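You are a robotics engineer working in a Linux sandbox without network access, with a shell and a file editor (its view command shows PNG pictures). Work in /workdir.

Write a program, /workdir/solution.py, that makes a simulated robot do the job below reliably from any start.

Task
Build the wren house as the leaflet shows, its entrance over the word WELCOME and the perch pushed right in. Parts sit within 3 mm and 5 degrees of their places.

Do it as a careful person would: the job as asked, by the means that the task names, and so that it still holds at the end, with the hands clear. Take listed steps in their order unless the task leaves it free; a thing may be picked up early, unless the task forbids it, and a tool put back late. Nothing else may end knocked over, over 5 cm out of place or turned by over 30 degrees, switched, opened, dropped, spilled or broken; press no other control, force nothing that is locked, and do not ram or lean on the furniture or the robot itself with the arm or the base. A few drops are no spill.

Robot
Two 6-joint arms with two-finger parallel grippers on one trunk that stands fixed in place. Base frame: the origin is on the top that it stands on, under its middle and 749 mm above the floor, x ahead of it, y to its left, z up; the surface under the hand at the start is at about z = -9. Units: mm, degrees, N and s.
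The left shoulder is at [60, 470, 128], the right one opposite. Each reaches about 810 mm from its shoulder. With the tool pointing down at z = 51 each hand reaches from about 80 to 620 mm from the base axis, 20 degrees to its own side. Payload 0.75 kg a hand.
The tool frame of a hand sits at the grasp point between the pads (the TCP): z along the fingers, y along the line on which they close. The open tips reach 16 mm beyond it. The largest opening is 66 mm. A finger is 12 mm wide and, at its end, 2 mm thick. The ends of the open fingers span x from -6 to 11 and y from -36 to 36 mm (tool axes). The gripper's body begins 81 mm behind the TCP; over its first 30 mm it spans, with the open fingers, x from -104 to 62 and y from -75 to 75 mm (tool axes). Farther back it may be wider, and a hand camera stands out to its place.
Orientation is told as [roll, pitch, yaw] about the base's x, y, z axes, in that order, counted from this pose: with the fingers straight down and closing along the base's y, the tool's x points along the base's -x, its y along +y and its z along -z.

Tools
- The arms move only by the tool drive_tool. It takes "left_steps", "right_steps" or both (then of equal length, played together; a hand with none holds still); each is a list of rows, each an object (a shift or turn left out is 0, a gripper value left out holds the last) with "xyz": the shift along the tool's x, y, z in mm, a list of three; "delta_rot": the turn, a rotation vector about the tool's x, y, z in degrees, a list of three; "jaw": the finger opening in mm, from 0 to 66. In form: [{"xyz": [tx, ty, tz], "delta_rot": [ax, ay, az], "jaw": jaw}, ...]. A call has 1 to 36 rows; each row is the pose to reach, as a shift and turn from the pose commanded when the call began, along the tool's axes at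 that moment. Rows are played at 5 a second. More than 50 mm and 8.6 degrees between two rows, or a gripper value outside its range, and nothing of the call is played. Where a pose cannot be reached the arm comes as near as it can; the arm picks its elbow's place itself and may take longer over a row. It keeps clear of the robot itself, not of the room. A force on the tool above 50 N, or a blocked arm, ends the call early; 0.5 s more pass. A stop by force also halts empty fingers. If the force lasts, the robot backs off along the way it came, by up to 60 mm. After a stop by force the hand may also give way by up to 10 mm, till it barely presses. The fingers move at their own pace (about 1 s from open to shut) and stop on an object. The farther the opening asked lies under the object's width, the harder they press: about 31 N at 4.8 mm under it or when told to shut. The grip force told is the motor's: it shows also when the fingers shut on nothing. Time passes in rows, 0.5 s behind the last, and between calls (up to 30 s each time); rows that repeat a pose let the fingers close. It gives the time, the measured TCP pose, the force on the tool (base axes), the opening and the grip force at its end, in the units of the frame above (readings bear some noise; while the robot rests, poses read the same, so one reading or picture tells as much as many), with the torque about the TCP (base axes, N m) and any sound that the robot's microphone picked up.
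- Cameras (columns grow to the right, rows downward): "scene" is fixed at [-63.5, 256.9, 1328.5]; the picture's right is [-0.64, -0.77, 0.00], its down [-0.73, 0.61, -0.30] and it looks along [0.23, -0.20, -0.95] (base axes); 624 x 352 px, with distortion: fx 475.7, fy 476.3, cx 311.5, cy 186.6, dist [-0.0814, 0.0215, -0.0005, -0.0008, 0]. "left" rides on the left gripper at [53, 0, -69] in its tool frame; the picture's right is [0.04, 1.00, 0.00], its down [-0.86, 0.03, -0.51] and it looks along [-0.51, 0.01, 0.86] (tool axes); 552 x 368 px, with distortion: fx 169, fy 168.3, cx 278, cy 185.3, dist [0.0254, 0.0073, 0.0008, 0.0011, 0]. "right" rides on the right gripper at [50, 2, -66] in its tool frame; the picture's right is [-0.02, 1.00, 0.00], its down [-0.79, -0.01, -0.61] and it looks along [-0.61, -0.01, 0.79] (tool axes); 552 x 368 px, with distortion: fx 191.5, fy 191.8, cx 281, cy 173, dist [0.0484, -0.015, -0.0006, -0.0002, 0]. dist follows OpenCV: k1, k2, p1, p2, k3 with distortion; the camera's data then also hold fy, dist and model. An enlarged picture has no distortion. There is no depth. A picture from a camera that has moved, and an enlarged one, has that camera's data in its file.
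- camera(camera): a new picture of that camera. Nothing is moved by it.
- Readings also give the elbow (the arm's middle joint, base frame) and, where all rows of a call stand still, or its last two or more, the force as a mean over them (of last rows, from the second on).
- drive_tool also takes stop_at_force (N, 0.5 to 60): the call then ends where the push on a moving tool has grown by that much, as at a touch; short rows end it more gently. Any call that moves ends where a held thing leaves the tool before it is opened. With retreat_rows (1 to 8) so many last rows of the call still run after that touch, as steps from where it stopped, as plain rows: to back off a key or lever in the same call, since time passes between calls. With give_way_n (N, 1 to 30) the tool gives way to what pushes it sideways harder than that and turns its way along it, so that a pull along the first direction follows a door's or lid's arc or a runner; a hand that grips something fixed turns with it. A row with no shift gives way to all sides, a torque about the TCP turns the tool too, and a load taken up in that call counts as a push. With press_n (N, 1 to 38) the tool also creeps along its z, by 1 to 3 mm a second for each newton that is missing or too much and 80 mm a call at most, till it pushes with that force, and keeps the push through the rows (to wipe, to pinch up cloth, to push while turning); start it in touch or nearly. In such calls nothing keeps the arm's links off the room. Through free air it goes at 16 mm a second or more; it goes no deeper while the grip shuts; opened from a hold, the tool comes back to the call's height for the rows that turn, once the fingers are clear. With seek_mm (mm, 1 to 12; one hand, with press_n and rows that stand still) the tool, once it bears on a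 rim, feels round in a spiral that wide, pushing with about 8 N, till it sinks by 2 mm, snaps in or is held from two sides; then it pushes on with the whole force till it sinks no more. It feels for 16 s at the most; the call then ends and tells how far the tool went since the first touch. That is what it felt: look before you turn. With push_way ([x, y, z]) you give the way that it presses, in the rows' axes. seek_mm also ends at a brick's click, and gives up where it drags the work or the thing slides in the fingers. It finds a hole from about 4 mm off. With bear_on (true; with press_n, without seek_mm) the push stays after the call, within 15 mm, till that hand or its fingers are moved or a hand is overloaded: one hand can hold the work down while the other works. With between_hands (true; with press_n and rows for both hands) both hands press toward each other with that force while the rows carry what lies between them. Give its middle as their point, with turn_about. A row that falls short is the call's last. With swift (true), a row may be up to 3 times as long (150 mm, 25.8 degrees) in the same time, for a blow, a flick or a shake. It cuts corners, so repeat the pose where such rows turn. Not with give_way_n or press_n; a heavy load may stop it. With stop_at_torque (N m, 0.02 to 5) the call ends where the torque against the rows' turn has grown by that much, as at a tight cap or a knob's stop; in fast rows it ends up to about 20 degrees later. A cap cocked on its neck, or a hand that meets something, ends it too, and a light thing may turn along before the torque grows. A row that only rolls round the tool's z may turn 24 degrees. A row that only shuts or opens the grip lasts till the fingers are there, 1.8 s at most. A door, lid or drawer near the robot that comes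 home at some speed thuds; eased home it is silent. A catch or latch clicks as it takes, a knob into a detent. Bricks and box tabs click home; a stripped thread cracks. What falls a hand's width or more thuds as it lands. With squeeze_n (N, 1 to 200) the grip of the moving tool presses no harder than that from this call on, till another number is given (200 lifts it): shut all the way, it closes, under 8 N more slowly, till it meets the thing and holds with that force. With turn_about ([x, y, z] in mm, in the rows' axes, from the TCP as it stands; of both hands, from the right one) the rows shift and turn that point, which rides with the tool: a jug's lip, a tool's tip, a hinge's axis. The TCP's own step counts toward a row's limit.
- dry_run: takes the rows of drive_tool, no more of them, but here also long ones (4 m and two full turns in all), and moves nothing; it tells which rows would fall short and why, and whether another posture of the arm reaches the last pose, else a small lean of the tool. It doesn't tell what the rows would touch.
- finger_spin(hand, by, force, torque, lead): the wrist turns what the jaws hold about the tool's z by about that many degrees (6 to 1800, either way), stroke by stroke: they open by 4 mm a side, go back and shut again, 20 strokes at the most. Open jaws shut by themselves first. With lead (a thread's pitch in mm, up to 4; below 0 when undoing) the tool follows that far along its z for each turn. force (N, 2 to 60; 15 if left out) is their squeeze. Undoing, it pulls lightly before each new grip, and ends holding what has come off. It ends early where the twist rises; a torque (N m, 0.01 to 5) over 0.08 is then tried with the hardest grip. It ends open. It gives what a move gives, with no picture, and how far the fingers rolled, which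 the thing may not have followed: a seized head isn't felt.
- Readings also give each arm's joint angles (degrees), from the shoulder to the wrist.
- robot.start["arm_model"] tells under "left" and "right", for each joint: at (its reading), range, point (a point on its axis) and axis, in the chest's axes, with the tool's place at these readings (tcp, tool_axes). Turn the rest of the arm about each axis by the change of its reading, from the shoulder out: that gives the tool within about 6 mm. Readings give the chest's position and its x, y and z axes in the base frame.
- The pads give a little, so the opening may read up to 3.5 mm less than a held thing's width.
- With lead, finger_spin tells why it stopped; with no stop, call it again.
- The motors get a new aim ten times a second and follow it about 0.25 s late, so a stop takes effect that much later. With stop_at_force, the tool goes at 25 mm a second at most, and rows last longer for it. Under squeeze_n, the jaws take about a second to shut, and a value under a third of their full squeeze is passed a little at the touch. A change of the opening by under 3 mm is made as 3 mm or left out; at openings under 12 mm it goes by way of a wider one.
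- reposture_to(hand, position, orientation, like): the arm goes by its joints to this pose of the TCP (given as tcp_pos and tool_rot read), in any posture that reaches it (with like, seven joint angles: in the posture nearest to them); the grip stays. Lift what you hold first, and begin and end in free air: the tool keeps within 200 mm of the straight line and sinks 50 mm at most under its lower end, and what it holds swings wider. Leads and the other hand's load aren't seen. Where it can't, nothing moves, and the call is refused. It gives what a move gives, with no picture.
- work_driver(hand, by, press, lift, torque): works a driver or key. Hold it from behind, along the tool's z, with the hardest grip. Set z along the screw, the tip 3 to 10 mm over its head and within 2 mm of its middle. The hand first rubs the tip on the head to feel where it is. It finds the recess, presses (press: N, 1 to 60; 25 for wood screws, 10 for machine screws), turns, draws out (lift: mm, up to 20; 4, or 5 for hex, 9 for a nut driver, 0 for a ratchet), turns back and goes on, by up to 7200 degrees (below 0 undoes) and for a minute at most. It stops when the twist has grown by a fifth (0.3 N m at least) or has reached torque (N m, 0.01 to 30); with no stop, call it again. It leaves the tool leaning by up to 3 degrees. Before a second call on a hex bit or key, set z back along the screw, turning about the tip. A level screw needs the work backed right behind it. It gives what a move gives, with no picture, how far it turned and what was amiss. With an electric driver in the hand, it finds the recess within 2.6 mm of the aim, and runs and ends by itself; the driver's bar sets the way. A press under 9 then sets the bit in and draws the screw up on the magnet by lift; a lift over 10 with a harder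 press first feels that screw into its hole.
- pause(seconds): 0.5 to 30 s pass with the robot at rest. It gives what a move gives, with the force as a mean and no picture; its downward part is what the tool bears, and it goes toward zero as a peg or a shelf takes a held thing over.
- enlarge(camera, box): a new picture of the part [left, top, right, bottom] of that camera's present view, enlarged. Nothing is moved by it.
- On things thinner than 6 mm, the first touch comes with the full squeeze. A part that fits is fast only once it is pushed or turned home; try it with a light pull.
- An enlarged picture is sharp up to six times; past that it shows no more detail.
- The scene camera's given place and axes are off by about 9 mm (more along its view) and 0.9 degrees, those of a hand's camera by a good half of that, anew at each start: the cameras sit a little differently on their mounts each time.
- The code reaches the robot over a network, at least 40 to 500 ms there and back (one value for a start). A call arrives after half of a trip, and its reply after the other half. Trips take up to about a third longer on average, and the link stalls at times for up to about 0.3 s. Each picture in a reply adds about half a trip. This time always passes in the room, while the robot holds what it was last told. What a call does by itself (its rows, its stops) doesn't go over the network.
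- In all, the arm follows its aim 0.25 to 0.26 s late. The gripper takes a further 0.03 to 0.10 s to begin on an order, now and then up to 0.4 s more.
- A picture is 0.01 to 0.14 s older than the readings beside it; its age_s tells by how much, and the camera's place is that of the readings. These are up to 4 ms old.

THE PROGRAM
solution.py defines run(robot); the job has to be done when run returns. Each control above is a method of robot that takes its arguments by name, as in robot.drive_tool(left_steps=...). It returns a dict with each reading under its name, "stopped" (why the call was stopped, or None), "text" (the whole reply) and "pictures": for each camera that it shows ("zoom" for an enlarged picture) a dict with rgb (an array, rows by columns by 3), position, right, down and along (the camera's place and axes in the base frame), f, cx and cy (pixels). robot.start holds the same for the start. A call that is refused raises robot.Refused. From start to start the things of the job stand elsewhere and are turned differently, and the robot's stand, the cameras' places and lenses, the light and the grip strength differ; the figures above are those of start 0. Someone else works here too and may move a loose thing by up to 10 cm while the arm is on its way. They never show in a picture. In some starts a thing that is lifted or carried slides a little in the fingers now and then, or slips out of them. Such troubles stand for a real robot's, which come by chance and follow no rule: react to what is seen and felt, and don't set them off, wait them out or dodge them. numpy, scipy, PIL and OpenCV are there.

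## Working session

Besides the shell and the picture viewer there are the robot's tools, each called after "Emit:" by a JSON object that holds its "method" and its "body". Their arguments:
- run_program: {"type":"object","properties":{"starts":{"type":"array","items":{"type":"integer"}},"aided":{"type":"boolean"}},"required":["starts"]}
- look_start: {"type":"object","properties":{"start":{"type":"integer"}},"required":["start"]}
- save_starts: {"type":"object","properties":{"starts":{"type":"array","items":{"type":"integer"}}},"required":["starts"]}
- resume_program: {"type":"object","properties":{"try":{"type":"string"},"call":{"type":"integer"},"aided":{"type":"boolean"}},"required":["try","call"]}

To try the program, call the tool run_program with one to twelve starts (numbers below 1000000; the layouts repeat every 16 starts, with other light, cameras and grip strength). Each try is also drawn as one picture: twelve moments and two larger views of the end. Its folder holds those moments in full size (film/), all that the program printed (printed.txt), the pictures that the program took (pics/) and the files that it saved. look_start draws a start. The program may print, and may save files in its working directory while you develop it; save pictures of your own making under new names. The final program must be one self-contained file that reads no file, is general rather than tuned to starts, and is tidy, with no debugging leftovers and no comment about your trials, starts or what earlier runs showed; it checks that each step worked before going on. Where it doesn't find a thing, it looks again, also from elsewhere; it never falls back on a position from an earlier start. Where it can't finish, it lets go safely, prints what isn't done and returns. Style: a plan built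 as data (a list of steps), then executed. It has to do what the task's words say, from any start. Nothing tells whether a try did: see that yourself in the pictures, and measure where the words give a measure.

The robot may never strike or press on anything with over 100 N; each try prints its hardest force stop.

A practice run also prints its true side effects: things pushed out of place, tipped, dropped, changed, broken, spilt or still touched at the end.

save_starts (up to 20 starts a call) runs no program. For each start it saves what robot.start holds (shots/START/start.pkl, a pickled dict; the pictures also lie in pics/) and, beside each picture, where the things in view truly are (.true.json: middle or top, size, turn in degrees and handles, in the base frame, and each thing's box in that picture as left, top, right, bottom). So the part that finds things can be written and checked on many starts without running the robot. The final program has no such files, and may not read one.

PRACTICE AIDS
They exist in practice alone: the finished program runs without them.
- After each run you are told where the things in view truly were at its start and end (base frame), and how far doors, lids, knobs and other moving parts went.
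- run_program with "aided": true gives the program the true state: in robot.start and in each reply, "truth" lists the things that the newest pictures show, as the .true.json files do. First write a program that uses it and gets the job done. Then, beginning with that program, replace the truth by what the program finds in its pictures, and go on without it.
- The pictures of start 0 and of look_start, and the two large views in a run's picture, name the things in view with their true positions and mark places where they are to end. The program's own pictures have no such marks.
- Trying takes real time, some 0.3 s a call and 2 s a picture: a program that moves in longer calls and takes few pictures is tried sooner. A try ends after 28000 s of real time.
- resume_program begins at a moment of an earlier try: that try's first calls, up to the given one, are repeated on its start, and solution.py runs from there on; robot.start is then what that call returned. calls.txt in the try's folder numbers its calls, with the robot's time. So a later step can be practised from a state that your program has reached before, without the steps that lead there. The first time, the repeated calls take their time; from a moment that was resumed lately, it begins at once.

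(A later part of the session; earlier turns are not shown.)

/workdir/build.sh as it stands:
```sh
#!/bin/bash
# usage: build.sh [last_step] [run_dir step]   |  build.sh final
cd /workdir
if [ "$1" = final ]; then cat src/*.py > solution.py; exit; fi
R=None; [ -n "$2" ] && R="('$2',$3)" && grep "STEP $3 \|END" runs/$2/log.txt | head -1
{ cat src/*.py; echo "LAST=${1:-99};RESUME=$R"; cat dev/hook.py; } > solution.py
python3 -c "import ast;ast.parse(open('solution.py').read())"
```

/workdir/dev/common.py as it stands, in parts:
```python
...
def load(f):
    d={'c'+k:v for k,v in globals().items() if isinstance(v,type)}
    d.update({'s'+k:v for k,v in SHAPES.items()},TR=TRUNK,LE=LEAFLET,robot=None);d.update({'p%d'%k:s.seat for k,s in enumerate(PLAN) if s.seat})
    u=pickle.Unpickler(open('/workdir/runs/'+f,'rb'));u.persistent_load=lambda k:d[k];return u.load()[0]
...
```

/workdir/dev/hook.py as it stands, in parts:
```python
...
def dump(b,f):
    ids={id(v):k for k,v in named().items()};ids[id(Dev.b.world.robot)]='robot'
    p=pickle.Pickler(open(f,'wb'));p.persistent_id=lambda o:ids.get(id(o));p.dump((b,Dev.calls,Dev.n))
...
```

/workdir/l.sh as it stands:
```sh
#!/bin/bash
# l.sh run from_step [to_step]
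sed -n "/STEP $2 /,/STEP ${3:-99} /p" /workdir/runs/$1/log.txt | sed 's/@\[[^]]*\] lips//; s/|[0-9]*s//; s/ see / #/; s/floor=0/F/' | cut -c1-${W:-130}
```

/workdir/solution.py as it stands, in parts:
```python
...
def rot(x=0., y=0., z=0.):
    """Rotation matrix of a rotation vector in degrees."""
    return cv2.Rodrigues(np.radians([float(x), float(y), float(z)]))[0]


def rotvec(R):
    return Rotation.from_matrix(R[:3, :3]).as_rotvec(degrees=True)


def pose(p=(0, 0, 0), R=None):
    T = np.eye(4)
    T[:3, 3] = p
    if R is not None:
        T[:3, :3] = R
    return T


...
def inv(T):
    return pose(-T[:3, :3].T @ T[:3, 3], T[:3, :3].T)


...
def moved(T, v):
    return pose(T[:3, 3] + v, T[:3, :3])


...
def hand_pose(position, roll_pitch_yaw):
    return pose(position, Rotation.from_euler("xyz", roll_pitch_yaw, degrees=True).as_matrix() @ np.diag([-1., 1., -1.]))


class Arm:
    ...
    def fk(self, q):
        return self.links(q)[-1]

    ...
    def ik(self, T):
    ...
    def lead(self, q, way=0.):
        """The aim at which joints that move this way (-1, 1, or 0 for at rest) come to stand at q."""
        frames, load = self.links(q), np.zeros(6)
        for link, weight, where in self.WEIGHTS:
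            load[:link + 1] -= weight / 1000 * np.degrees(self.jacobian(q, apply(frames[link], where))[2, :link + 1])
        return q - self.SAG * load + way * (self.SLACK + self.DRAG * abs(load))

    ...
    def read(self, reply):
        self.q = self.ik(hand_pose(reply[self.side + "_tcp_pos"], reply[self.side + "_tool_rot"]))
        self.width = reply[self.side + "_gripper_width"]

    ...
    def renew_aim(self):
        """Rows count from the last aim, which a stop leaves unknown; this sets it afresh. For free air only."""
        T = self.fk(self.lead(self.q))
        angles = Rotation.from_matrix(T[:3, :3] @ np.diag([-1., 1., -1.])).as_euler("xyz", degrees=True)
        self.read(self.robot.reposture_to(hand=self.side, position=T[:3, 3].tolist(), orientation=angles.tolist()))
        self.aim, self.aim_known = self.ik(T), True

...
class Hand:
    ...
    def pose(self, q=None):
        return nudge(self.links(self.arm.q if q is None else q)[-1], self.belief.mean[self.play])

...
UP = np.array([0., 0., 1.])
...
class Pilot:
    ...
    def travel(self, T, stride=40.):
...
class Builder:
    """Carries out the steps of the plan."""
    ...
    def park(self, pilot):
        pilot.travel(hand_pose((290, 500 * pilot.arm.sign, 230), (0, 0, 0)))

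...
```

```bash
cd /workdir && cat dev/hook.py dev/common.py dev/ed.py dev/servo.py dev/smoke.py dev/t_plan.py
```

```text
# ======== development hook ========
import pickle,time,io,os,traceback,sys
cv2.setNumThreads(1)
np.set_printoptions(suppress=True,linewidth=200,precision=1)
class Dev: calls=0;t=0;b=None;seat=None;n=0;step=0;log=None;save=True
def note(*a): print(f'{Dev.calls}|{Dev.t:.0f}s',*a,file=Dev.log,flush=True)
class Rec:
    def __init__(s,robot):
        s.r=robot;s.start=robot.start;s.Refused=robot.Refused;s.f=open('rec.pkl','wb');pickle.dump(dict(robot.start),s.f)
    def __getattr__(s,name):
        def call(**kw):
            Dev.calls+=1;r=getattr(s.r,name)(**kw);Dev.t=r.get('t',Dev.t);pickle.dump((name,kw,{k:v for k,v in r.items() if k!='pictures'}),s.f);s.f.flush()
            if r.get('stopped'): note('STOPPED',r['stopped'])
            for l in r['text'].splitlines():
                if 'sound' in l.lower() or 'heard' in l.lower(): note('SOUND',l[:150])
            return r
        return call
def named():
    d={'c'+k:v for k,v in globals().items() if isinstance(v,type) and v.__module__==Builder.__module__}
    d.update({'s'+k:v for k,v in SHAPES.items()},TR=TRUNK,LE=LEAFLET);d.update({'p%d'%k:s.seat for k,s in enumerate(PLAN) if s.seat});return d
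def dump(b,f):
    ids={id(v):k for k,v in named().items()};ids[id(Dev.b.world.robot)]='robot'
    p=pickle.Pickler(open(f,'wb'));p.persistent_id=lambda o:ids.get(id(o));p.dump((b,Dev.calls,Dev.n))
def load(f,robot):
    d=named();d['robot']=robot;u=pickle.Unpickler(open(f,'rb'));u.persistent_load=lambda k:d[k];return u.load()
def draw_over(w,pic):
    im=pic.rgb.copy()
    for o in w.outlines([pic],w.parts):
        o.search(3)
        for u,h in zip(o.uv,o.hits()): cv2.circle(im,tuple(np.round(u*16).astype(int)),9,(0,255,255) if h>.5 else (255,0,255),-1,cv2.LINE_AA,4)
    return cv2.resize(im,(552,372))
def wrap_method(cls,name,after):
    f=getattr(cls,name,None)
    if f is None: return
    def g(*a,**k):
        r=f(*a,**k);after(r,*a,**k);return r
    setattr(cls,name,g)
def after_see(r,w,pictures,loose=(),*a,**k):
    Dev.n+=1;s=' '.join(f'{p.kind[:5]}={r.get(p,0):.2f}' for p in loose)
    for p in loose:
        if p.bearer is not None and Dev.seat and p.kind==Dev.seat.kind:
            s+=' lips '+' '.join(map(str,Dev.b.lips(p,Dev.seat)))+' ang '+str(rotvec(inv(Dev.b.goal(Dev.seat))@p.pose()))+' d'+str(w.belief.mean[p.slots])
        else: s+=' @'+str(np.r_[p.pose()[:3,3],heading(p.pose())])
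    note('see',Dev.n,' '.join(s.split()).replace('[ ','['))
    if len(pictures)<=2 and Dev.save:
        im=np.hstack([draw_over(w,p) for p in pictures]);cv2.putText(im,str(Dev.n),(4,16),0,.55,(255,255,0),2)
        cv2.imwrite(f'v{Dev.n:03d}.jpg',im[...,::-1],[1,92])
wrap_method(World,'see',after_see)
Picture.__getstate__=lambda s:{**{k:v for k,v in s.__dict__.items() if k not in('smooth','rgb')},'png':cv2.imencode('.png',s.rgb,[cv2.IMWRITE_PNG_COMPRESSION,1])[1]}
def _set(s,d):
    s.__dict__.update(d);s.rgb=cv2.imdecode(s.__dict__.pop('png'),1);s.smooth=cv2.GaussianBlur(s.rgb.astype(np.float32),(0,0),0.8)
Picture.__setstate__=_set
_see=World.see
def see_saved(w,pictures,*a,**k):
    if Dev.save: dump((Dev.b,pictures,a,k,Dev.seat),f's{Dev.n+1:03d}.pkl')
    return _see(w,pictures,*a,**k)
World.see=see_saved
wrap_method(Builder,'choose',lambda g,b,*a:note('grasp',g.pilot.arm.side,round(g.cost,1),'jaw',round(g.jaw),'tip',apply(g.grip,FINGERTIP),'z',g.grip[:3,2],'q',g.pilot.hand.joints_for(b.goal(Dev.seat)@g.seat_twin@g.grip).round()))
wrap_method(Arm,'grip',lambda r,a,j:j==0 and note('grip',a.width))
wrap_method(Builder,'enter',lambda r,*a:r or note('enter',r))
def run(robot):
    Dev.log=open('log.txt','w');robot=Rec(robot);first=0;t0=time.time()
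    if RESUME:
        first=RESUME[1];b,Dev.calls,Dev.n=load(f'/workdir/runs/{RESUME[0]}/state{first}.pkl',robot)
    else: b=Builder(robot)
    Dev.b=b
    for k,step in list(enumerate(PLAN))[first:LAST]:
        Dev.seat=step.seat;dump(b,f'state{k}.pkl');note('STEP',k,step.title,f'real {time.time()-t0:.0f} cpu {time.process_time():.0f}')
        for tries in range(3):
            try: getattr(b,step.action)(step.seat);break
            except Trouble as e:
                note('TROUBLE',e);print('step',k,e)
                if any(p.load() for p in b.pilots): return
            except Exception: note(traceback.format_exc());print(traceback.format_exc()[-600:]);return
        else: return
    dump(b,f'state{k+1}.pkl');note('END')
import os
os.environ['OPENBLAS_NUM_THREADS']='1'
import pickle,glob,sys,json,time,types
sys.path.insert(0,'/workdir')
for _f in sorted(glob.glob('/workdir/src/*.py')): exec(compile(open(_f).read(),_f,'exec'))
np.set_printoptions(suppress=True,linewidth=200,precision=2)
cv2.setNumThreads(1)
def tile(ims,out,cols,scale=1):
    h=max(i.shape[0] for i in ims);w=max(i.shape[1] for i in ims);rows=-(-len(ims)//cols);M=np.zeros((rows*h,cols*w,3),np.uint8)
    for k,i in enumerate(ims):
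        if i.ndim==2:i=i[...,None]
        M[k//cols*h:k//cols*h+i.shape[0],k%cols*w:k%cols*w+i.shape[1]]=i
    if scale!=1:M=cv2.resize(M,None,fx=scale,fy=scale,interpolation=cv2.INTER_AREA if scale<1 else cv2.INTER_CUBIC)
    cv2.imwrite('/workdir/pics/'+out+'.png',M[...,::-1])
def fakerobot(n): return types.SimpleNamespace(start=pickle.load(open(f'/workdir/shots/{n}/start.pkl','rb')))
KIND={'wren house floor':'floor','entrance gable':'entrance gable','plain gable':'plain gable','side board':'board','roof slat':'slat','ridge beam':'beam','chimney pot':'pot','perch':'perch'}
def truth_parts(n):
    from lay import things
    ts=things(n%16);d={t['name']:np.array(t['size']) for t in ts}
    s=(d['wren house floor'][:2].sum()+d['roof slat'][1]+d['ridge beam'][0])/660;out=[]
    for t in ts:
        k=KIND.get(t['name'])
        if not k: continue
        R=rot(z=t['yaw'])
        if k=='perch': R=R@rot(x=-90)
        out.append((k,pose(np.array(t['centre'])-R@SHAPES[k].middle*s,R)))
    return out,s
def survey_pics(w,n,cols=(4,5),run='012'):
    L=pickle.load(open(f'/workdir/runs/{run}_start{n}/survey.pkl','rb'))
    for h in w.hands: h.arm.q=h.arm.ik(hand_pose((290,500*h.arm.sign,230),(0,0,0)))
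    return [[Picture(l[c],*(w.hands if l[0]=='left' else w.hands[::-1])) for c in cols] for l in L]
def overlay(w,pic,z=1):
    im=cv2.resize(pic.rgb,None,fx=z,fy=z,interpolation=cv2.INTER_CUBIC)
    for o in w.outlines([pic],w.parts):
        o.search(4)
        for u,h in zip(o.uv,o.hits()): cv2.circle(im,tuple(np.round(((u+.5)*z-.5)*16).astype(int)),14,(0,255,255) if h>.5 else (255,0,255),-1,cv2.LINE_AA,4)
    return im
def _set(s,d):
    s.__dict__.update(d);s.rgb=cv2.imdecode(s.__dict__.pop('png'),1);s.smooth=cv2.GaussianBlur(s.rgb.astype(np.float32),(0,0),0.8)
Picture.__setstate__=_set
def load(f):
    d={'c'+k:v for k,v in globals().items() if isinstance(v,type)}
    d.update({'s'+k:v for k,v in SHAPES.items()},TR=TRUNK,LE=LEAFLET,robot=None);d.update({'p%d'%k:s.seat for k,s in enumerate(PLAN) if s.seat})
    u=pickle.Unpickler(open('/workdir/runs/'+f,'rb'));u.persistent_load=lambda k:d[k];return u.load()[0]
def seeing(run,n):
    "builder,pictures,args,kwargs,seat"
    return load(f'{run}/s{n:03d}.pkl')
import glob
def sub(old,new,count=1,files=None):
    hits=[f for f in (files or sorted(glob.glob('/workdir/src/*.py'))) if old in open(f).read()]
    n=sum(open(f).read().count(old) for f in hits)
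    assert n==count or (count==0 and n),(n,hits,old[:80])
    for f in hits:
        s=open(f).read();open(f,'w').write(s.replace(old,new))
def between(a,b,new,files=None):
    "replace from a (inclusive) up to b (exclusive)"
    hits=[f for f in (files or sorted(glob.glob('/workdir/src/*.py'))) if a in open(f).read()]
    assert len(hits)==1,(hits,a)
    s=open(hits[0]).read();assert s.count(a)==1,a
    i=s.index(a);j=s.index(b,i+len(a)) if b else len(s)
    open(hits[0],'w').write(s[:i]+new+s[j:])
HOOK=['/workdir/dev/hook.py']
from common import *
def moves(run):
    f=open(f'/workdir/runs/{run}/rec.pkl','rb');start=pickle.load(f);R=types.SimpleNamespace(start=start)
    arms={s:Arm(R,s) for s in('left','right')};aim={s:None for s in arms};out=[];n=0;t=0
    while 1:
        try: name,kw,r=pickle.load(f)
        except EOFError: break
        n+=1
        if name=='reposture_to':
            s=kw['hand'];aim[s]=hand_pose(kw['position'],kw['orientation']);arms[s].read(r)
        if name=='drive_tool':
            for s,a in arms.items():
                q0=a.q;a.read(r)
                if s+'_steps' in kw and aim[s] is not None:
                    Ts=[aim[s]]+[aim[s]@pose(x['xyz'],rot(*x['delta_rot'])) for x in kw[s+'_steps']];aim[s]=Ts[-1]
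                    out.append(dict(n=n,side=s,q0=q0,q=a.q,aims=np.array([a.ik(T) for T in Ts]),t=r['t'],dt=r['t']-t,w=a.width,F=np.array(r[s+'_force']),M=np.array(r[s+'_ft_torque']),ja=np.array(r[s+'_joint angles']),arm=a))
        t=r.get('t',t)
    return out
if __name__=='__main__':
    np.set_printoptions(formatter={'float':lambda x:f'{x:5.2f}'})
    for m in moves(sys.argv[1]):
        if int(sys.argv[2])<=m['n']<=int(sys.argv[3]): print(m['n'],len(m['aims'])-1,'ask',*(100*(m['aims'][-1]-m['arm'].lead(m['q0']))).round().astype(int),'| dq',*(100*(m['q']-m['q0'])).round().astype(int))
# replays run 013_start11 (recorded with pictures) against solution.py until the calls diverge
import os;os.environ['OPENBLAS_NUM_THREADS']='1'
import pickle,sys,types
f=open('/workdir/runs/013_start11/rec.pkl','rb');os.makedirs('/tmp/smoke',exist_ok=True);os.chdir('/tmp/smoke')
class R:
    start=pickle.load(f)
    class Refused(Exception):pass
    def __getattr__(s,n):
        def c(**k):
            name,kw,r=pickle.load(f)
            if name!=n or kw.get('camera')!=k.get('camera'): print('diverged at',r.get('t'));sys.exit()
            return r
        return c
g={'__name__':'solution'};exec(compile(open('/workdir/solution.py').read(),'solution.py','exec'),g);g['run'](R())
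from common import *
def job(n):
    t=time.time();b=Builder(fakerobot(n));w=b.world;V=sum(survey_pics(w,n),[]);b.tour=lambda:V;b.survey(None)
    site=b.floor_site();g=min(b.peg_grasps(site),key=lambda g:g.cost)
    out=f'{n} site {site[:2,3]} {heading(site):.0f} leaf {[f.T[:2,3].round() for f in w.fixtures[1:]]} {g.pilot.arm.side[0]}{g.cost:.0f} |'
    b.floor.put(None,site,RESTING);t=time.time()
    for st in PLAN[2:]:
        try: g=b.choose(st.seat)
        except Trouble: out+=' FAIL';continue
        lean=np.degrees(np.arccos(np.clip(g.grip[:3,2]@HOLDS[st.seat.kind].down,-1,1)))
        out+=f' {g.pilot.arm.side[0]}{g.cost:.0f}/{lean:.0f}';g.part.put(b.floor,b.sized(st.seat.place),SEATED)
    return out+f' {time.time()-t:.0f}s',np.clip(b.free_ground*4+100,0,255).astype(np.uint8)[::-1,::-1]
from multiprocessing import Pool
R=Pool(2).map(job,range(12))
for r in R:print(r[0])
tile([r[1] for r in R],'a',4,.7)
```

```bash
cd /workdir && ls runs | tr '\n' ' '; ls runs/016_start11 | grep -v '^[sv][0-9]' | tr '\n' ' '; ls runs/016_start11/film; ./l.sh 016_start11 2 | head -120
```

```text
002_start0 003_start0 004_start0 006_start14 006_start3 006_start6 006_start9 007_start11 008_start11 008_start9 009_start11 009_start27 009_start43 010_start27 011_start27 012_start0 012_start1 012_start10 012_start11 012_start2 012_start3 012_start4 012_start5 012_start6 012_start7 012_start8 012_start9 013_start0 013_start11 014_start0 014_start1 014_start11 014_start4 015_start0 015_start1 015_start11 015_start4 016_start0 016_start1 016_start11 016_start4 017_start4 calls.txt film film.png log.txt pics printed.txt rec.pkl solution.py state0.pkl state1.pkl state10.pkl state2.pkl state3.pkl state4.pkl state5.pkl state6.pkl state7.pkl state8.pkl state9.pkl 00_0s.png
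01_31s.png
02_68s.png
03_123s.png
04_155s.png
05_194s.png
06_256s.png
07_316s.png
08_393s.png
09_485s.png
10_636s.png
11_774s.png
94 STEP 2 plain gable onto the back pegs real 163 cpu 32
94 grasp left 1.0 jaw 36 tip [ 0.   0.  98.2] z [ 0.  0. -1.] q [-65.  17.  86.   1.  77. 109.]
97 #9 plain=0.89 @[454.5 296. 4.5 -91.1]
100 #10 plain=0.87 @[454.5 295.9 4.4 -91.1]
104 #11 plain=0.86 @[454.6 296. 4.4 -91. ]
106 grip 15.1
111 #12 F.93 plain=0.89  [0.1 -2.3 33.9] [0.1 -1.9 33.8] ang [-0.6 0.1 0.4] d[0.3 -0.2 0.2 0.3 0. -0.1]
115 #13 F.92 plain=0.90  [-0.3 1. 22.8] [-0.3 0.9 22.9] ang [0.1 -0.1 -0. ] d[0.4 -0.1 -0. 0.3 0.1 -0.1]
119 #14 F.93 plain=0.89  [0.5 0.3 17.1] [0.5 0.4 17.1] ang [-0. 0. 0.1] d[0.3 -0.1 0.1 0.3 0. -0.1]
133 #15 F.90 plain=0.85  [0.2 0.6 8.3] [0.2 0.4 8.4] ang [-0.5 -0.1 -0.2] d[0.3 -0.2 0.2 -0.1 0.2 0. ]
136 #16 F.90 plain=0.89  [0.1 0.8 0.3] [0.1 1. 0.2] ang [0.1 0.1 0.1] d[0.3 -0.2 0.2 -0. 0.2 0. ]
141 #17 F.90 plain=0.91  [0.1 1. 0.3] [0.1 1.1 0.2] ang [0.1 0. 0.1] d[0.1 1. 0.2 0.1 0. 0.1]
141 STEP 3 entrance gable onto the pegs over WELCOME real 226 cpu 35
141 grasp left 2.0 jaw 36 tip [ 0.   0.  98.2] z [ 0.  0. -1.] q [-70.  41.  47.   1.  92. 104.]
144 #18 entra=0.90 @[389.7 297.3 4.7 88.9]
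147 #19 entra=0.83 @[389.7 297.3 4.6 88.8]
153 #20 entra=0.89 @[389.9 297.3 4.6 88.9]
155 grip 15.5
160 #21 F.76 entra=0.86  [-0. -0.1 34.3] [-0. 0.1 34.3] ang [0.8 -0. 0.2] d[0.7 0.1 0. 0.4 0.2 -0.1]
163 #22 F.76 entra=0.91  [-0.4 1.2 22.2] [-0.4 0.9 22.1] ang [0.5 0.1 -0.2] d[0.7 0.2 0.1 0.4 0.2 -0.1]
169 #23 F.75 entra=0.90  [-1.1 0.5 17.1] [-1.1 0.5 17. ] ang [-0. 0.1 0. ] d[0.7 0.2 0.1 0.4 0.2 -0.1]
183 #24 F.77 entra=0.85  [0.8 -1.9 25.5] [0.8 -1.9 25.8] ang [-0.6 -0.3 0. ] d[0.7 0.2 0.1 0.3 0.2 -0.1]
186 #25 F.73 entra=0.84  [0.2 0.2 9.7] [0.2 0.2 9.5] ang [0.9 0.2 0. ] d[0.6 0.1 0.3 0.5 0.2 -0.1]
189 #26 F.72 entra=0.88  [0.1 0.6 0.1] [0.1 0.5 0.1] ang [-0.1 0. -0.1] d[0.6 0.1 0. 0.5 0.3 -0.1]
194 #27 F.73 entra=0.91  [0.1 0.6 -0. ] [0.1 0.3 -0. ] ang [0.4 0. -0.3] d[0.1 0.4 -0. 0.4 0. -0.3]
194 STEP 4 first lower side board real 305 cpu 39
194 grasp left 4.4 jaw 30 tip [-18.    0.   28.1] z [ 0.  0. -1.] q [-63.  40.  63.   1.  78.  21.]
197 #28 board=0.94 @[385.4 186.1 4.4 170.1]
201 #29 board=0.93 @[385.1 186.1 4.4 170.1]
205 #30 board=0.91 @[385.3 186.3 4.4 170.2]
208 grip 9.0
214 #31 F.92 board=0.83  [-1.6 0. 115.3] [-1.6 0.5 114.8] ang [-0.6 0.3 0.2] d[0.7 0. 0. 0.6 0.2 -0.1]
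217 #32 F.94 board=0.84  [-0.2 1.6 103.6] [-0.2 1.4 103.1] ang [-0.1 0.3 -0.1] d[0.9 0. -0.1 0.5 0.3 -0.1]
222 #33 F.92 board=0.86  [-0.2 1.2 97.7] [-0.2 1. 97.9] ang [0.3 -0.1 -0.1] d[0.8 0. -0.1 0.3 0.2 -0.1]
227 #34 F.93 board=0.85  [-0.8 0.5 88.4] [-0.8 0.4 86.2] ang [-0.4 1.3 -0.1] d[0.8 -0. -0.1 0.3 0.3 -0.1]
232 #35 F.91 board=0.86  [0.1 -0. 81.2] [0.1 -0.2 77.8] ang [-1. 1.9 -0.1] d[1.2 0. -0.2 0.3 0.2 -0.1]
235 #36 F.86 board=0.77  [-0.5 -0.4 4. ] [-0.5 -0.2 3.5] ang [-0.4 0.3 0.1] d[1.1 0. -0.4 0.4 -0.1 -0. ]
240 #37 F.89 board=0.83  [0.4 -0.2 0.6] [0.4 -0.1 -0.3] ang [-0.1 0.6 0.1] d[0.4 -0.2 0.2 -0.1 0.6 0.1]
240 STEP 5 second lower side board real 373 cpu 46
240 grasp left 3.8 jaw 30 tip [ 9.   0.  28.1] z [ 0.2  0.  -1. ] q [-75.  34.  74.   3.  82.   9.]
243 #38 board=0.93 @[258.2 235.9 4.6 88.9]
246 #39 board=0.93 @[258.2 235.7 4.6 88.9]
251 #40 board=0.92 @[258. 235.7 4.6 88.9]
255 grip 9.0
261 #41 F.81 board=0.75  [0.4 -1.3 113.6] [0.3 -1.5 114.9] ang [-0.3 -0.8 -0.1] d[0.3 0.1 0.1 -0.3 0.2 -0.1]
264 #42 F.80 board=0.78  [-1.4 -0.1 103.1] [-1.4 0.4 103.5] ang [0. -0.2 0.3] d[0.3 0.1 0.2 -0.3 0.2 -0.1]
267 #43 F.83 board=0.76  [-1.1 1. 96.7] [-1.1 1.2 96.5] ang [0. 0.1 0.1] d[0.4 0.1 0.3 -0.3 0.2 -0.1]
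274 #44 F.80 board=0.76  [-0.5 1.2 99.8] [-0.5 1.2 100. ] ang [0.2 -0.1 0. ] d[0.4 0.1 0.4 -0.1 0.3 -0.1]
281 #45 F.84 board=0.75  [-0.8 0.7 104. ] [-0.8 0.7 104.1] ang [0.1 -0. 0. ] d[0.4 0.1 0.3 -0.1 0.2 -0.1]
288 #46 F.86 board=0.76  [-2.5 1.4 92.2] [-2.5 1. 90.2] ang [0.9 1.1 -0.2] d[0.2 0.1 0. 0.2 -2.3 0.1]
302 #47 F.68 board=0.76  [-0.5 0.5 100.6] [-0.5 0.5 99.7] ang [0.5 0.5 -0. ] d[0.1 0.1 0.1 0.1 -2.5 0. ]
307 #48 F.67 board=0.77  [-1.4 -0.8 104.7] [-1.4 -0.8 103.5] ang [0.1 0.7 0. ] d[0.1 0.1 0.1 0. -2.5 0. ]
318 #49 F.67 board=0.78  [-1.4 0.3 81.6] [-1.4 -0.2 83.1] ang [1.1 -0.9 -0.2] d[0.2 0. -0.5 0.4 -3.7 0.2]
321 #50 F.65 board=0.88  [-1.1 -0.1 7. ] [-1.1 -0. 8. ] ang [-0.2 -0.6 0. ] d[-0.6 0. -0.8 0.2 -3.4 0.1]
326 #51 F.60 board=0.79  [-1.3 -0.1 -2.3] [-1.3 0.1 0.6] ang [-0.2 -1.6 0.1] d[-1.3 0. -0.8 -0.2 -1.6 0.1]
326 STEP 6 first upper side board real 493 cpu 54
326 grasp left 1.0 jaw 30 tip [ 0.  0. 28.] z [ 0.  0. -1.] q [-74.  26.  78.   1.  76.  10.]
329 #52 board=0.93 @[260.8 363.9 4.7 88.8]
332 #53 board=0.93 @[260.8 363.7 4.6 88.8]
336 #54 board=0.91 @[261. 363.7 4.6 88.8]
339 grip 9.0
345 #55 F.77 board=0.71  [-0.3 -0.4 74.8] [-0.3 -0.4 75.3] ang [0. -0.3 0. ] d[0.2 0.2 0. 0.2 0.1 -0. ]
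348 #56 F.76 board=0.67  [-0.6 0.7 63.2] [-0.6 0.8 63.4] ang [-0. -0.1 0.1] d[0.2 0.2 0. 0.2 0.1 -0.1]
351 #57 F.75 board=0.68  [-0.5 0.7 57.7] [-0.5 0.8 57.7] ang [-0.1 -0. 0.1] d[0.2 0.2 0. 0.2 0.1 -0.1]
357 #58 F.74 board=0.76  [-0.3 1.8 46.3] [-0.3 2. 48.6] ang [0.8 -1.3 0.1] d[0.2 0. -0.1 0.6 0.2 -0.1]
365 #59 F.74 board=0.72  [-0.3 0.1 39.6] [-0.4 -0.2 43.3] ang [0. -2.1 -0.2] d[0.2 0.1 0. 0.3 0.1 -0. ]
368 #60 F.71 board=0.74  [-0.5 1.2 -0.3] [-0.5 1. 0.2] ang [2.3 -0.3 -0.1] d[0.1 -0.3 -0.2 2.5 0.4 -0.2]
373 #61 F.72 board=0.83  [-1.4 0.7 -0.7] [-1.4 0.6 0.6] ang [1.7 -0.7 -0.1] d[-1.4 0.6 -0. 1.7 -0.7 -0.1]
373 STEP 7 second upper side board real 575 cpu 60
373 grasp left 1.0 jaw 30 tip [ 0.  0. 28.] z [ 0.  0. -1.] q [-62.  35.  64.   1.  82.  22.]
376 #62 board=0.91 @[320.9 362.6 5.1 88.8]
379 #63 board=0.91 @[320.9 362.7 5. 88.8]
381 #64 board=0.89 @[321.5 362.5 5. 88.7]
383 grip 9.0
389 #65 F.92 board=0.77  [0.1 1. 74.1] [0.1 1. 73.3] ang [0. 0.5 0. ] d[0.3 0.1 0.4 0.1 -0.1 -0.1]
393 #66 F.91 board=0.81  [0.6 1.9 62.8] [0.6 2.1 62.5] ang [-0.2 0.2 0.1] d[0.3 0. 0.4 0.1 0. -0. ]
398 #67 F.91 board=0.80  [0.6 1.1 57.6] [0.6 1.1 57.2] ang [0.2 0.2 0. ] d[0.3 0.1 0.4 0. 0. -0. ]
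402 #68 F.88 board=0.84  [1. 1.4 63. ] [1. 1.4 63. ] ang [0.3 -0. 0. ] d[0.3 0. 0.4 0. 0. -0. ]
414 #69 F.90 board=0.77  [0.8 0.7 72.2] [0.8 0.7 72.2] ang [0.2 -0. -0. ] d[0.3 0. 0.5 0. 0.1 -0. ]
418 #70 F.94 board=0.78  [1.1 2.3 52.6] [1.1 2.8 50.5] ang [-0.8 1.2 0.3] d[0.3 0.1 0.2 0. -0.9 -0.2]
422 #71 F.89 board=0.80  [-0.1 1.1 53. ] [-0.1 0.7 53.4] ang [0.4 -0.2 -0.2] d[0.2 0.1 0.3 0. -0.9 -0.1]
426 #72 F.82 board=0.57  [-0.7 -1.3 39.3] [-0.7 -0.4 42.9] ang [-2. -2.1 0.5] d[0. -0.4 0.4 1.6 -3.5 -0.2]
429 #73 F.88 board=0.76  [4.6 0.5 0.1] [4.6 0.8 2.6] ang [0.9 -1.4 0.2] d[0.1 0. -0.2 0.9 -4.8 -0.2]
433 #74 F.75 board=0.76  [-0.9 0.4 0.3] [-0.9 0.2 0.3] ang [0.8 0. -0.1] d[0.2 -0. -0.8 0.2 -4. -0.2]
438 #75 F.93 board=0.77  [1.6 0.9 0.2] [1.6 0.3 0.3] ang [0.2 -0.1 -0.4] d[1.6 0.6 0.2 0.2 -0.1 -0.4]
438 STEP 8 ridge beam real 714 cpu 67
438 grasp right 1.0 jaw 34 tip [ 0.  0. 16.] z [ 0.  0. -1.] q [ 69.  35.  52.   0.  90. -19.]
441 #76 beam=0.97 @[223. -220.3 4.1 95.3]
445 #77 beam=0.97 @[223. -219.9 3.8 95.3]
449 #78 beam=0.89 @[223.2 -219.2 3.6 95.3]
453 grip 13.0
458 #79 F.86 beam=0.94  [-2.7 0.6 39.3] [-2.7 0.7 39.8] ang [0.2 -0.2 0. ] d[1.2 0.4 -1.2 -0.6 0.5 0.1]
461 #80 F.87 beam=0.94  [-0.6 0. 19. ] [-0.6 0.2 17.8] ang [-0.1 0.6 0.1] d[1.3 0.4 -1.4 -0.5 0.5 0.1]
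465 #81 F.88 beam=0.92  [0.4 -0.4 13.4] [0.4 -0.7 13.1] ang [0.1 0.1 -0.2] d[1.2 0.4 -1.3 -0.4 0.5 0.1]
471 #82 F.88 beam=0.94  [0.1 -0.5 11.9] [-0.3 -0.1 3. ] ang [-0.5 4.5 0.3] d[1.6 0.3 -1.6 0.4 4.3 0.1]
475 #83 F.86 beam=0.93  [-2.6 -0.5 13.2] [-2.7 -0.3 8.9] ang [-0.3 2.2 0.1] d[1.6 0.3 -1.7 0.4 7.1 -0.1]
479 #84 F.81 beam=0.95  [-1.5 -0.5 10. ] [-1.5 -0.2 11.2] ang [-0.3 -0.6 0.1] d[1.7 0.4 -1.9 0.4 7.2 -0. ]
479 enter False
482 #85 F.88 beam=0.94  [-0.3 -0.8 20.9] [-0.3 -0.6 20.9] ang [-0.1 -0. 0.1] d[1.8 0.4 -2. 0.4 7.3 0. ]
485 #86 F.88 beam=0.94  [-0.4 -0.8 21.3] [-0.4 -0.6 21.3] ang [-0.1 -0. 0.1] d[1.8 0.4 -2. 0.4 7.4 0. ]
489 #87 F.85 beam=0.93  [-0.7 -0.5 14.2] [-0.7 -0.5 13.8] ang [0. 0.2 0. ] d[1.7 0.4 -1.9 0.4 7.3 0. ]
496 #88 F.84 beam=0.95  [-0.1 -0.3 10.4] [-0.1 -0.5 10.8] ang [0. -0.2 -0.1] d[1.7 0.4 -1.8 0.4 7.1 0. ]
501 #89 F.86 beam=0.95  [-0.2 -0.2 2.4] [-0.2 -0.3 1.4] ang [0.4 0.5 -0. ] d[1.7 0.4 -1.9 0.3 7. 0.1]
504 #90 F.87 beam=0.96  [-0.5 0.1 0. ] [-0.5 -0. 0.2] ang [-0.1 -0.1 -0.1] d[1.6 0.5 -1.8 0.3 6.9 0. ]
509 #91 F.86 beam=0.96  [-0.5 0.2 0.1] [-0.5 -0.2 -0.3] ang [-0.6 0.2 -0.2] d[-0.6 -0.1 -0.1 -0.6 0.2 -0.2]
509 STEP 9 first lower roof slat real 845 cpu 77
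509 grasp right 5.3 jaw 60 tip [0. 0. 3.] z [ 0.   0.3 -0.9] q [ 49.  43.  55.  40.  87. 144.]
514 #92 slat=0.97 @[408.8 -347.2 11.2 93.4]
518 #93 slat=0.97 @[408.9 -347.2 11.2 93.4]
522 #94 slat=0.97 @[409.2 -347.4 11.2 93.4]
527 grip 38.9
532 #95 F.88 slat=0.93  [1.3 -0.1 33.3] [0.9 -0.1 33.2] ang [-0. -0.2 0.2] d[-0.2 0.4 0. 0.1 -0.1 -0.1]
535 #96 F.84 slat=0.94  [0.2 0.1 20.6] [-0. 0.1 20.6] ang [-0. -0.3 0.1] d[-0. 0.4 0. -0. -0.2 -0.2]
539 #97 F.84 slat=0.95  [0.2 1. 15.9] [-0.5 1. 15.8] ang [-0. -0.4 0.4] d[0. 0.4 -0. -0.2 -0.2 -0.2]
547 #98 F.84 slat=0.95  [0.7 -1.1 4.9] [0.8 -1.1 4.6] ang [-0.1 0.1 -0.1] d[0.2 0.4 -0.1 -0.1 -0.1 -0.2]
550 #99 F.72 slat=0.94  [-0.3 -0.9 0.2] [-0.1 -0.9 0.5] ang [0.1 -0.1 -0.1] d[0.3 0.4 -0. -0.1 -0.1 -0.2]
555 #100 F.81 slat=0.97  [0.9 -0.7 -0.1] [0.9 -0.7 0. ] ang [0. -0.2 0. ] d[0.9 -0.7 -0. 0. -0.2 0. ]
555 STEP 10 second lower roof slat real 920 cpu 82
555 grasp right 8.3 jaw 52 tip [0. 0. 3.] z [ 0.  -0.5 -0.9] q [  88.   12.  110.  -54.   33. -151.]
559 #101 slat=0.97 @[412.1 -152.6 11.3 95.7]
```

View /workdir/start0/pics/000_scene.png

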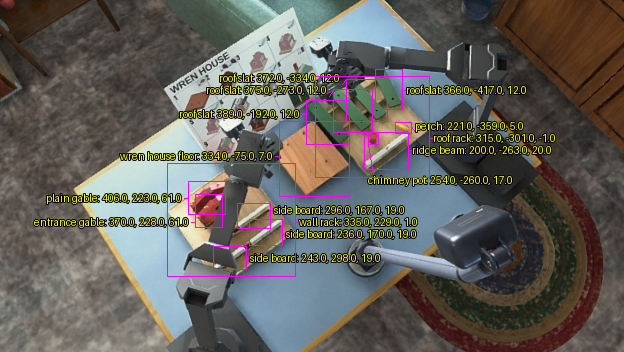

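View /workdir/runs/016_start11/film.png

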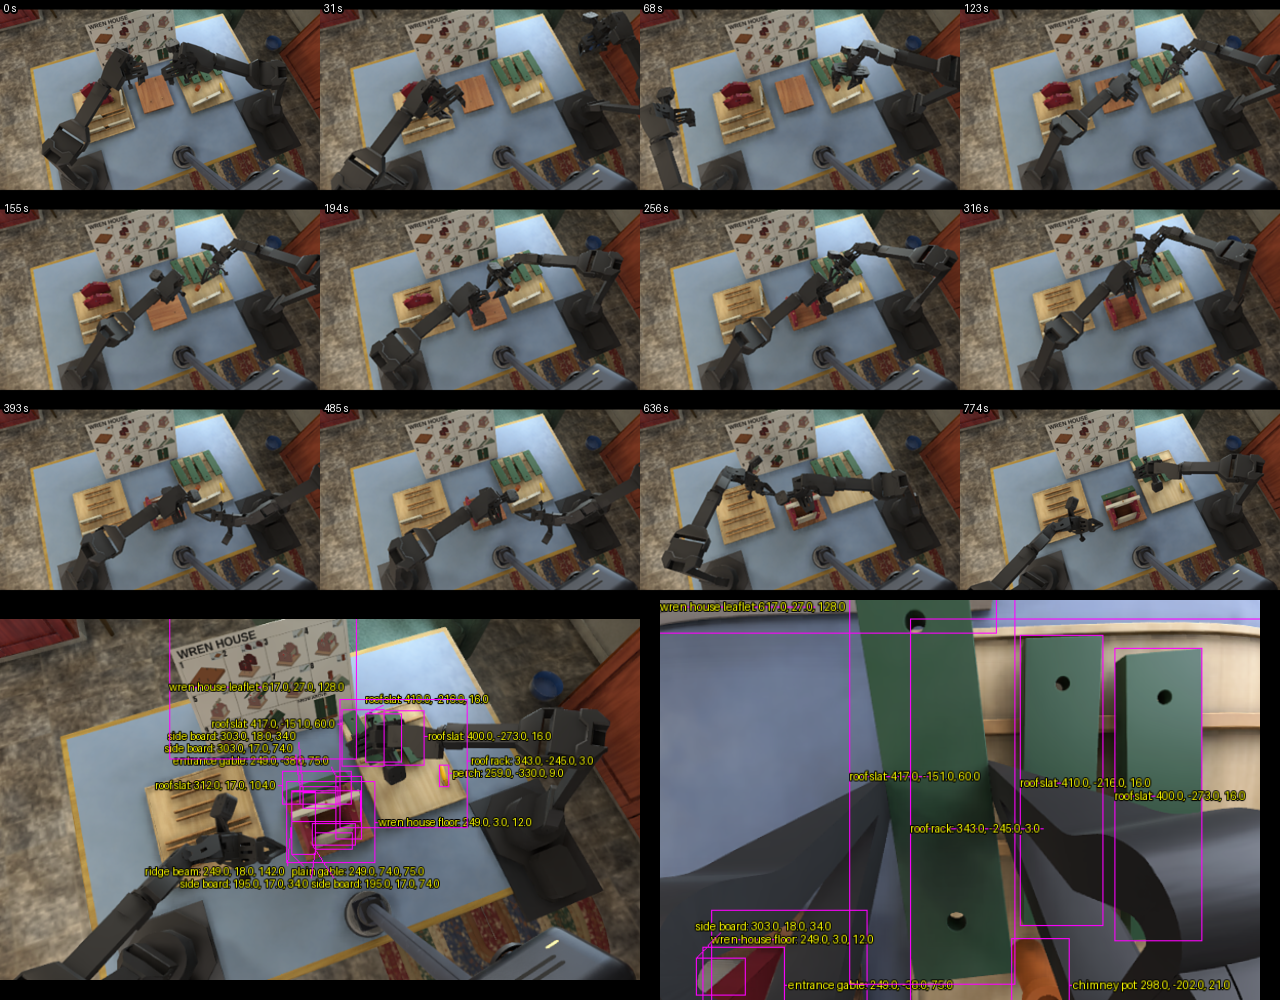

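```bash
cd /workdir && cat runs/017_start4/solution.py | tail -50; cat runs/017_start4/printed.txt | head -70
```

```text
        thickness, back = HOLDS[seat.kind].thickness * self.world.scale(), seat.gates[0][0]
        tools = [self.goal(seat, b) @ grasp.seat_twin @ grasp.grip for b in (0, back + 25)]
        self.take(pilot, part, grasp.twin @ grasp.grip, grasp.jaw, thickness)
        part.put(pilot.hand, part.local() @ grasp.twin @ inv(grasp.seat_twin), GRIPPED, pose(FINGERTIP))
        pilot.slide(moved(pilot.hand.pose(), UP * 45))
        spot = apply(self.goal(seat, back), np.mean(seat.lips, 0))
        side = np.sign(seat.place[0, 3] + 0.1)
        slants = (1.8, 2.5, 1.3) if seat.kind == "perch" else (0.25, 0, -0.25)
        directions = [self.floor.pose()[:3, :3] @ (-side * s, -watcher.arm.sign, -0.5) for s in slants]
        if seat.kind == "perch":
            directions = [self.floor.pose()[:3, :3] @ (x, y, z) for z in (-0.8, -1.3, -2) for y in (0.4, 0.2, 0) for x in (1, -1)]
        self.station(watcher, spot, directions, (230, 270, 320), [s for T in tools for s in pilot.hand.solids(pilot.joints(T), 40)])
        pilot.travel(self.goal(seat, back + 22) @ inv(part.local()), 30)
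        for _ in range(3):
            if self.insert(pilot, part, seat):
                break
            pilot.slide(self.goal(seat, back + 12) @ inv(part.local()))
        else:
            raise Trouble(f"the {part.kind} won't go in")
        pilot.arm.relax()
        pilot.arm.grip(thickness + 7)
        part.put(self.floor, self.sized(seat.place), SEATED, self.sized(seat.place))
        pilot.slide(moved(pilot.hand.pose(), -seat.sense * self.goal(seat)[:3, 2] * (back + 30)))
        self.watch(part, seat, 0.7, 2.)
        self.fitted[part] = seat
        if abs(self.lips(part, seat)).max() > 2:
            print("not home", self.lips(part, seat))


def run(robot):
    builder = Builder(robot)

def run(robot):
    import pickle
    b=Builder(robot);p=b.right;a=p.arm;L=[]
    b.park(b.left);p.travel(hand_pose((250,15,190),(0,0,90)))
    def go(tag,aims):
        back=inv(a.fk(a.aim));rows=[dict(xyz=T[:3,3].tolist(),delta_rot=rotvec(T).tolist()) for T in (back@a.fk(q) for q in aims)]
        r=robot.drive_tool(right_steps=rows);a.read(r);a.aim=aims[-1];L.append((tag,a.aim,a.q,np.array(r['right_joint angles'])[[0,1,3,4,5,6]]))
    e=np.eye(6);home=a.aim
    for j,s in((4,.12),(2,.15),(1,.25),(3,.1)):
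        go('rest',[a.lead(a.q)]*2)
        for d in [1]*9+[-1]*14+[1]*5: go(f'st{j}',[a.aim+e[j]*s*d])
    go('rest',[a.lead(a.q)]*2)
    for d in (1,0,0,-1,0,-1,0,1,0,1,0,-2,0,2,0,-1): go('j4',[a.aim+e[4]*d*.7])
    go('rest',[a.lead(a.q)]*2)
    for d in (1,-2,2,-2,2,-2,1): go('slow4',[a.aim+e[4]*d*.7*(k+1)/10 for k in range(10)])
    for rep in range(8):
        T=a.fk(home);go('up',[a.ik(moved(T,UP*k*5)) for k in range(1,7)]);go('down',[a.ik(moved(T,UP*z)) for z in (25,20,15,11,8,6,4,2,1,0)])
    pickle.dump(L,open('L.pkl','wb'))
```

```bash
cd /workdir && cat > dev/t.py <<'E'
from common import *
L=pickle.load(open('/workdir/runs/017_start4/L.pkl','rb'))
a0,q0=L[0][1],L[0][2];print(a0,q0)
for k,(tag,aim,q,ja) in enumerate(L):
    if tag.startswith('st') and k%2: continue
    print(tag,*(100*(aim-a0)).round().astype(int),'|',*(100*(q-q0)).round().astype(int))
E
cd dev && python3 t.py
```

```text
[ 68.66  35.22  40.9   -0.64 101.39 -21.57] [ 68.62  36.27  41.33  -0.54 101.55 -21.59]
rest 0 0 0 0 0 0 | 0 0 0 0 0 0
st4 0 0 0 0 24 0 | 3 0 4 -6 -17 2
st4 0 0 0 0 48 0 | 4 1 2 -8 16 12
st4 0 0 0 0 72 0 | 2 8 55 -3 0 11
st4 0 0 0 0 96 0 | 4 3 67 -22 40 9
st4 0 0 0 0 96 0 | 4 6 61 -22 43 9
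st4 0 0 0 0 72 0 | 4 3 67 -22 40 9
st4 0 0 0 0 48 0 | 4 9 53 -24 26 8
st4 0 0 0 0 24 0 | 3 9 44 -26 12 7
st4 0 0 0 0 0 0 | 3 8 5 -25 21 7
st4 0 0 0 0 -24 0 | -1 14 -53 -19 32 5
st4 0 0 0 0 -48 0 | 3 1 -32 -23 -21 9
st4 0 0 0 0 -48 0 | 2 0 2 -21 -85 9
st4 0 0 0 0 -24 0 | 2 11 10 -6 -34 1
st4 0 0 0 0 0 0 | 3 9 13 -6 -35 2
rest 0 2 9 4 -20 1 | 1 14 5 -2 -41 1
st2 0 2 24 4 -20 1 | 1 14 5 -2 -41 1
st2 0 2 54 4 -20 1 | 4 5 70 -7 -57 3
st2 0 2 84 4 -20 1 | 2 8 118 -5 -85 1
st2 0 2 114 4 -20 1 | 1 4 102 -5 -11 10
st2 0 2 144 4 -20 1 | 0 8 98 2 -30 10
st2 0 2 114 4 -20 1 | 2 1 104 -5 -10 11
st2 0 2 84 4 -20 1 | 2 2 52 -3 9 11
st2 0 2 54 4 -20 1 | -1 3 60 -2 -32 -1
st2 0 2 24 4 -20 1 | 1 -2 -23 -2 3 1
st2 0 2 -6 4 -20 1 | 3 3 -36 -10 -25 1
st2 0 2 -36 4 -20 1 | 4 3 -102 -3 23 4
st2 0 2 -66 4 -20 1 | 3 9 -63 -10 -57 2
st2 0 2 -36 4 -20 1 | 1 22 -87 -2 -11 1
st2 0 2 -6 4 -20 1 | 5 2 -51 -6 -18 5
rest -1 -5 -4 6 -32 1 | 1 -1 7 0 -59 2
st1 -1 45 -4 6 -32 1 | 2 -2 9 -4 -52 2
st1 -1 95 -4 6 -32 1 | 3 12 53 -15 -82 10
st1 -1 145 -4 6 -32 1 | 1 60 23 -13 -77 9
st1 -1 195 -4 6 -32 1 | 1 166 -26 -16 -17 7
st1 -1 195 -4 6 -32 1 | -1 168 -25 -13 -30 6
st1 -1 145 -4 6 -32 1 | 0 175 -2 -18 -73 8
st1 -1 95 -4 6 -32 1 | 3 172 10 -18 -28 9
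st1 -1 45 -4 6 -32 1 | 4 147 14 -16 -38 12
st1 -1 -5 -4 6 -32 1 | 4 146 -65 -18 19 10
st1 -1 -55 -4 6 -32 1 | 3 35 -19 -17 -55 11
st1 -1 -105 -4 6 -32 1 | 3 24 -31 -15 -10 10
st1 -1 -105 -4 6 -32 1 | 6 -13 -24 -22 -46 13
st1 -1 -55 -4 6 -32 1 | 1 -31 -15 -16 -25 9
st1 -1 -5 -4 6 -32 1 | -1 -30 31 -12 -80 8
rest -5 -37 26 -2 -65 6 | 3 -16 0 -18 -77 11
st3 -5 -37 26 8 -65 6 | 3 -34 69 -18 -128 11
st3 -5 -37 26 28 -65 6 | 3 -35 73 -18 -131 11
st3 -5 -37 26 48 -65 6 | 5 -29 -2 -2 -45 5
st3 -5 -37 26 68 -65 6 | 2 -19 -24 60 -52 5
st3 -5 -37 26 88 -65 6 | -2 -27 25 64 -103 2
st3 -5 -37 26 68 -65 6 | 3 -34 56 60 -117 6
st3 -5 -37 26 48 -65 6 | 3 -19 101 55 -136 4
st3 -5 -37 26 28 -65 6 | 2 -27 117 19 -136 7
st3 -5 -37 26 8 -65 6 | 5 -31 123 9 -143 8
st3 -5 -37 26 -12 -65 6 | 3 -25 81 13 -115 -3
st3 -5 -37 26 -32 -65 6 | 2 -30 93 -32 -119 -2
st3 -5 -37 26 -52 -65 6 | 2 -30 93 -32 -119 -2
st3 -5 -37 26 -32 -65 6 | 3 -27 88 -32 -116 -2
st3 -5 -37 26 -12 -65 6 | 0 -25 84 -27 -102 -4
rest -3 -37 89 -17 -90 -5 | 2 -17 134 -26 -160 -2
j4 -3 -37 89 -17 -20 -5 | 3 -18 132 -30 -94 -2
j4 -3 -37 89 -17 -20 -5 | 3 -18 132 -30 -94 -2
j4 -3 -37 89 -17 -20 -5 | 3 -18 132 -30 -94 -2
j4 -3 -37 89 -17 -90 -5 | 3 -16 126 -30 -89 -2
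j4 -3 -37 89 -17 -90 -5 | 3 -16 126 -30 -89 -2
j4 -3 -37 89 -17 -160 -5 | 3 -34 159 -32 -180 0
j4 -3 -37 89 -17 -160 -5 | 3 -34 159 -32 -180 0
j4 -3 -37 89 -17 -90 -5 | 1 -24 138 -26 -156 -2
j4 -3 -37 89 -17 -90 -5 | 1 -24 138 -26 -156 -2
j4 -3 -37 89 -17 -20 -5 | 2 -35 149 -30 -94 -3
j4 -3 -37 89 -17 -20 -5 | 2 -35 149 -30 -94 -3
j4 -3 -37 89 -17 -160 -5 | 2 -29 137 -32 -164 -2
j4 -3 -37 89 -17 -160 -5 | 1 -27 135 -32 -163 -3
j4 -3 -37 89 -17 -20 -5 | 3 -21 124 -26 -91 -2
j4 -3 -37 89 -17 -20 -5 | 2 -25 129 -26 -94 -2
j4 -3 -37 89 -17 -90 -5 | 1 -32 122 -24 -110 -3
rest -3 -40 117 -15 -95 -4 | 3 -29 131 -26 -145 -1
slow4 -3 -40 117 -15 -25 -4 | -2 -31 138 -24 -74 -6
slow4 -3 -40 117 -15 -165 -4 | 2 -21 45 -27 -120 -1
slow4 -3 -40 117 -15 -25 -4 | 6 -18 127 -34 -79 0
slow4 -3 -40 117 -15 -165 -4 | 0 -23 110 -25 -161 -3
slow4 -3 -40 117 -15 -25 -4 | 3 -26 103 -26 -66 -2
slow4 -3 -40 117 -15 -165 -4 | 2 -29 108 -26 -175 -10
slow4 -3 -40 117 -15 -95 -4 | 0 -32 135 -22 -101 -4
up -1 458 -1432 21 971 6 | 3 408 -1429 -7 977 -8
down -1 -10 21 23 -13 14 | 5 103 -42 -11 21 -8
up -1 458 -1432 21 971 6 | 3 395 -1394 -7 955 -7
down -1 -10 21 23 -13 14 | 4 129 -93 -11 46 -9
up -1 458 -1432 21 971 6 | 4 402 -1397 -7 951 -7
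down -1 -10 21 23 -13 14 | 3 115 -76 -7 33 -9
up -1 458 -1432 21 971 6 | 3 400 -1402 -7 958 -8
down -1 -10 21 23 -13 14 | 2 135 -104 -11 50 -11
up -1 458 -1432 21 971 6 | 4 444 -1479 -7 990 -7
down -1 -10 21 23 -13 14 | 4 131 -81 -11 32 -9
up -1 458 -1432 21 971 6 | 2 409 -1412 -7 959 -9
down -1 -10 21 23 -13 14 | 2 133 -94 -11 43 -11
up -1 458 -1432 21 971 6 | 2 414 -1432 -7 973 -9
down -1 -10 21 23 -13 14 | 4 122 -63 -11 22 -9
up -1 458 -1432 21 971 6 | 1 434 -1467 -7 989 -10
down -1 -10 21 23 -13 14 | 3 111 -56 -11 26 -9
```

```bash
cd /workdir && ./build.sh final && cat >> solution.py <<'E'

def run(robot):
    import pickle
    b=Builder(robot);p=b.right;a=p.arm;L=[];rnd=np.random.default_rng(1)
    b.park(b.left)
    def rec(tag,r): a.read(r);L.append((P,tag,a.aim,a.q,np.array(r['right_joint angles'])[[0,1,3,4,5,6]],r['t'],np.array(r['right_force'])))
    def go(tag,aims):
        back=inv(a.fk(a.aim));rows=[dict(xyz=T[:3,3].tolist(),delta_rot=rotvec(T).tolist()) for T in (back@a.fk(q) for q in aims)]
        r=robot.drive_tool(right_steps=rows);a.aim=aims[-1];rec(tag,r)
    def rp(tag,q):
        T=a.fk(q);angles = Rotation.from_matrix(T[:3, :3] @ np.diag([-1., 1., -1.])).as_euler("xyz", degrees=True)
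        r=robot.reposture_to(hand='right', position=T[:3, 3].tolist(), orientation=angles.tolist());a.aim=q;rec(tag,r)
    for P,(z,lean) in enumerate([(170,0),(130,0),(130,30)]):
        p.travel(pose((250,15,z),rot(x=lean)@hand_pose((0,0,0),(0,0,90))[:3,:3]));a.renew_aim()
        H=a.fk(a.aim);side=np.array([.5,0,0,.9,0,.9])
        for rep in range(10):
            T=moved(H,rnd.normal(0,.5,3))
            go('app',[a.ik(moved(T,UP*z))+side*s for z,s in ((5,.4),(11,.8),(16,1),(16,1),(12,.8),(8,.6),(5,.4),(3,.2),(1.5,.1),(.5,0),(0,0))])
            go('c1',[a.ik(moved(T,UP*z)) for z in (-.7,-1.4,-2)]);go('c2',[a.ik(moved(T,UP*z)) for z in (-2.7,-3.4,-4)])
        go('rest',[a.lead(a.q)]*2)
        for rep in range(10): go('t1',[a.aim+np.eye(6)[3]*.05*(-1)**rep])
        for rep in range(10): go('t4',[a.aim+np.eye(6)[3]*.05*(-1)**rep]*4)
        for rep in range(8): rp('tr',a.aim+np.eye(6)[3]*.05*(-1)**rep)
        for rep in range(6):
            T=moved(H,rnd.normal(0,.5,3))
            rp('ru',a.ik(moved(T,UP*16))+side);rp('rd',a.ik(T));rp('r2',a.ik(moved(T,-UP*4)))
    pickle.dump(L,open('L.pkl','wb'))
E
```

```text
(no output)
```

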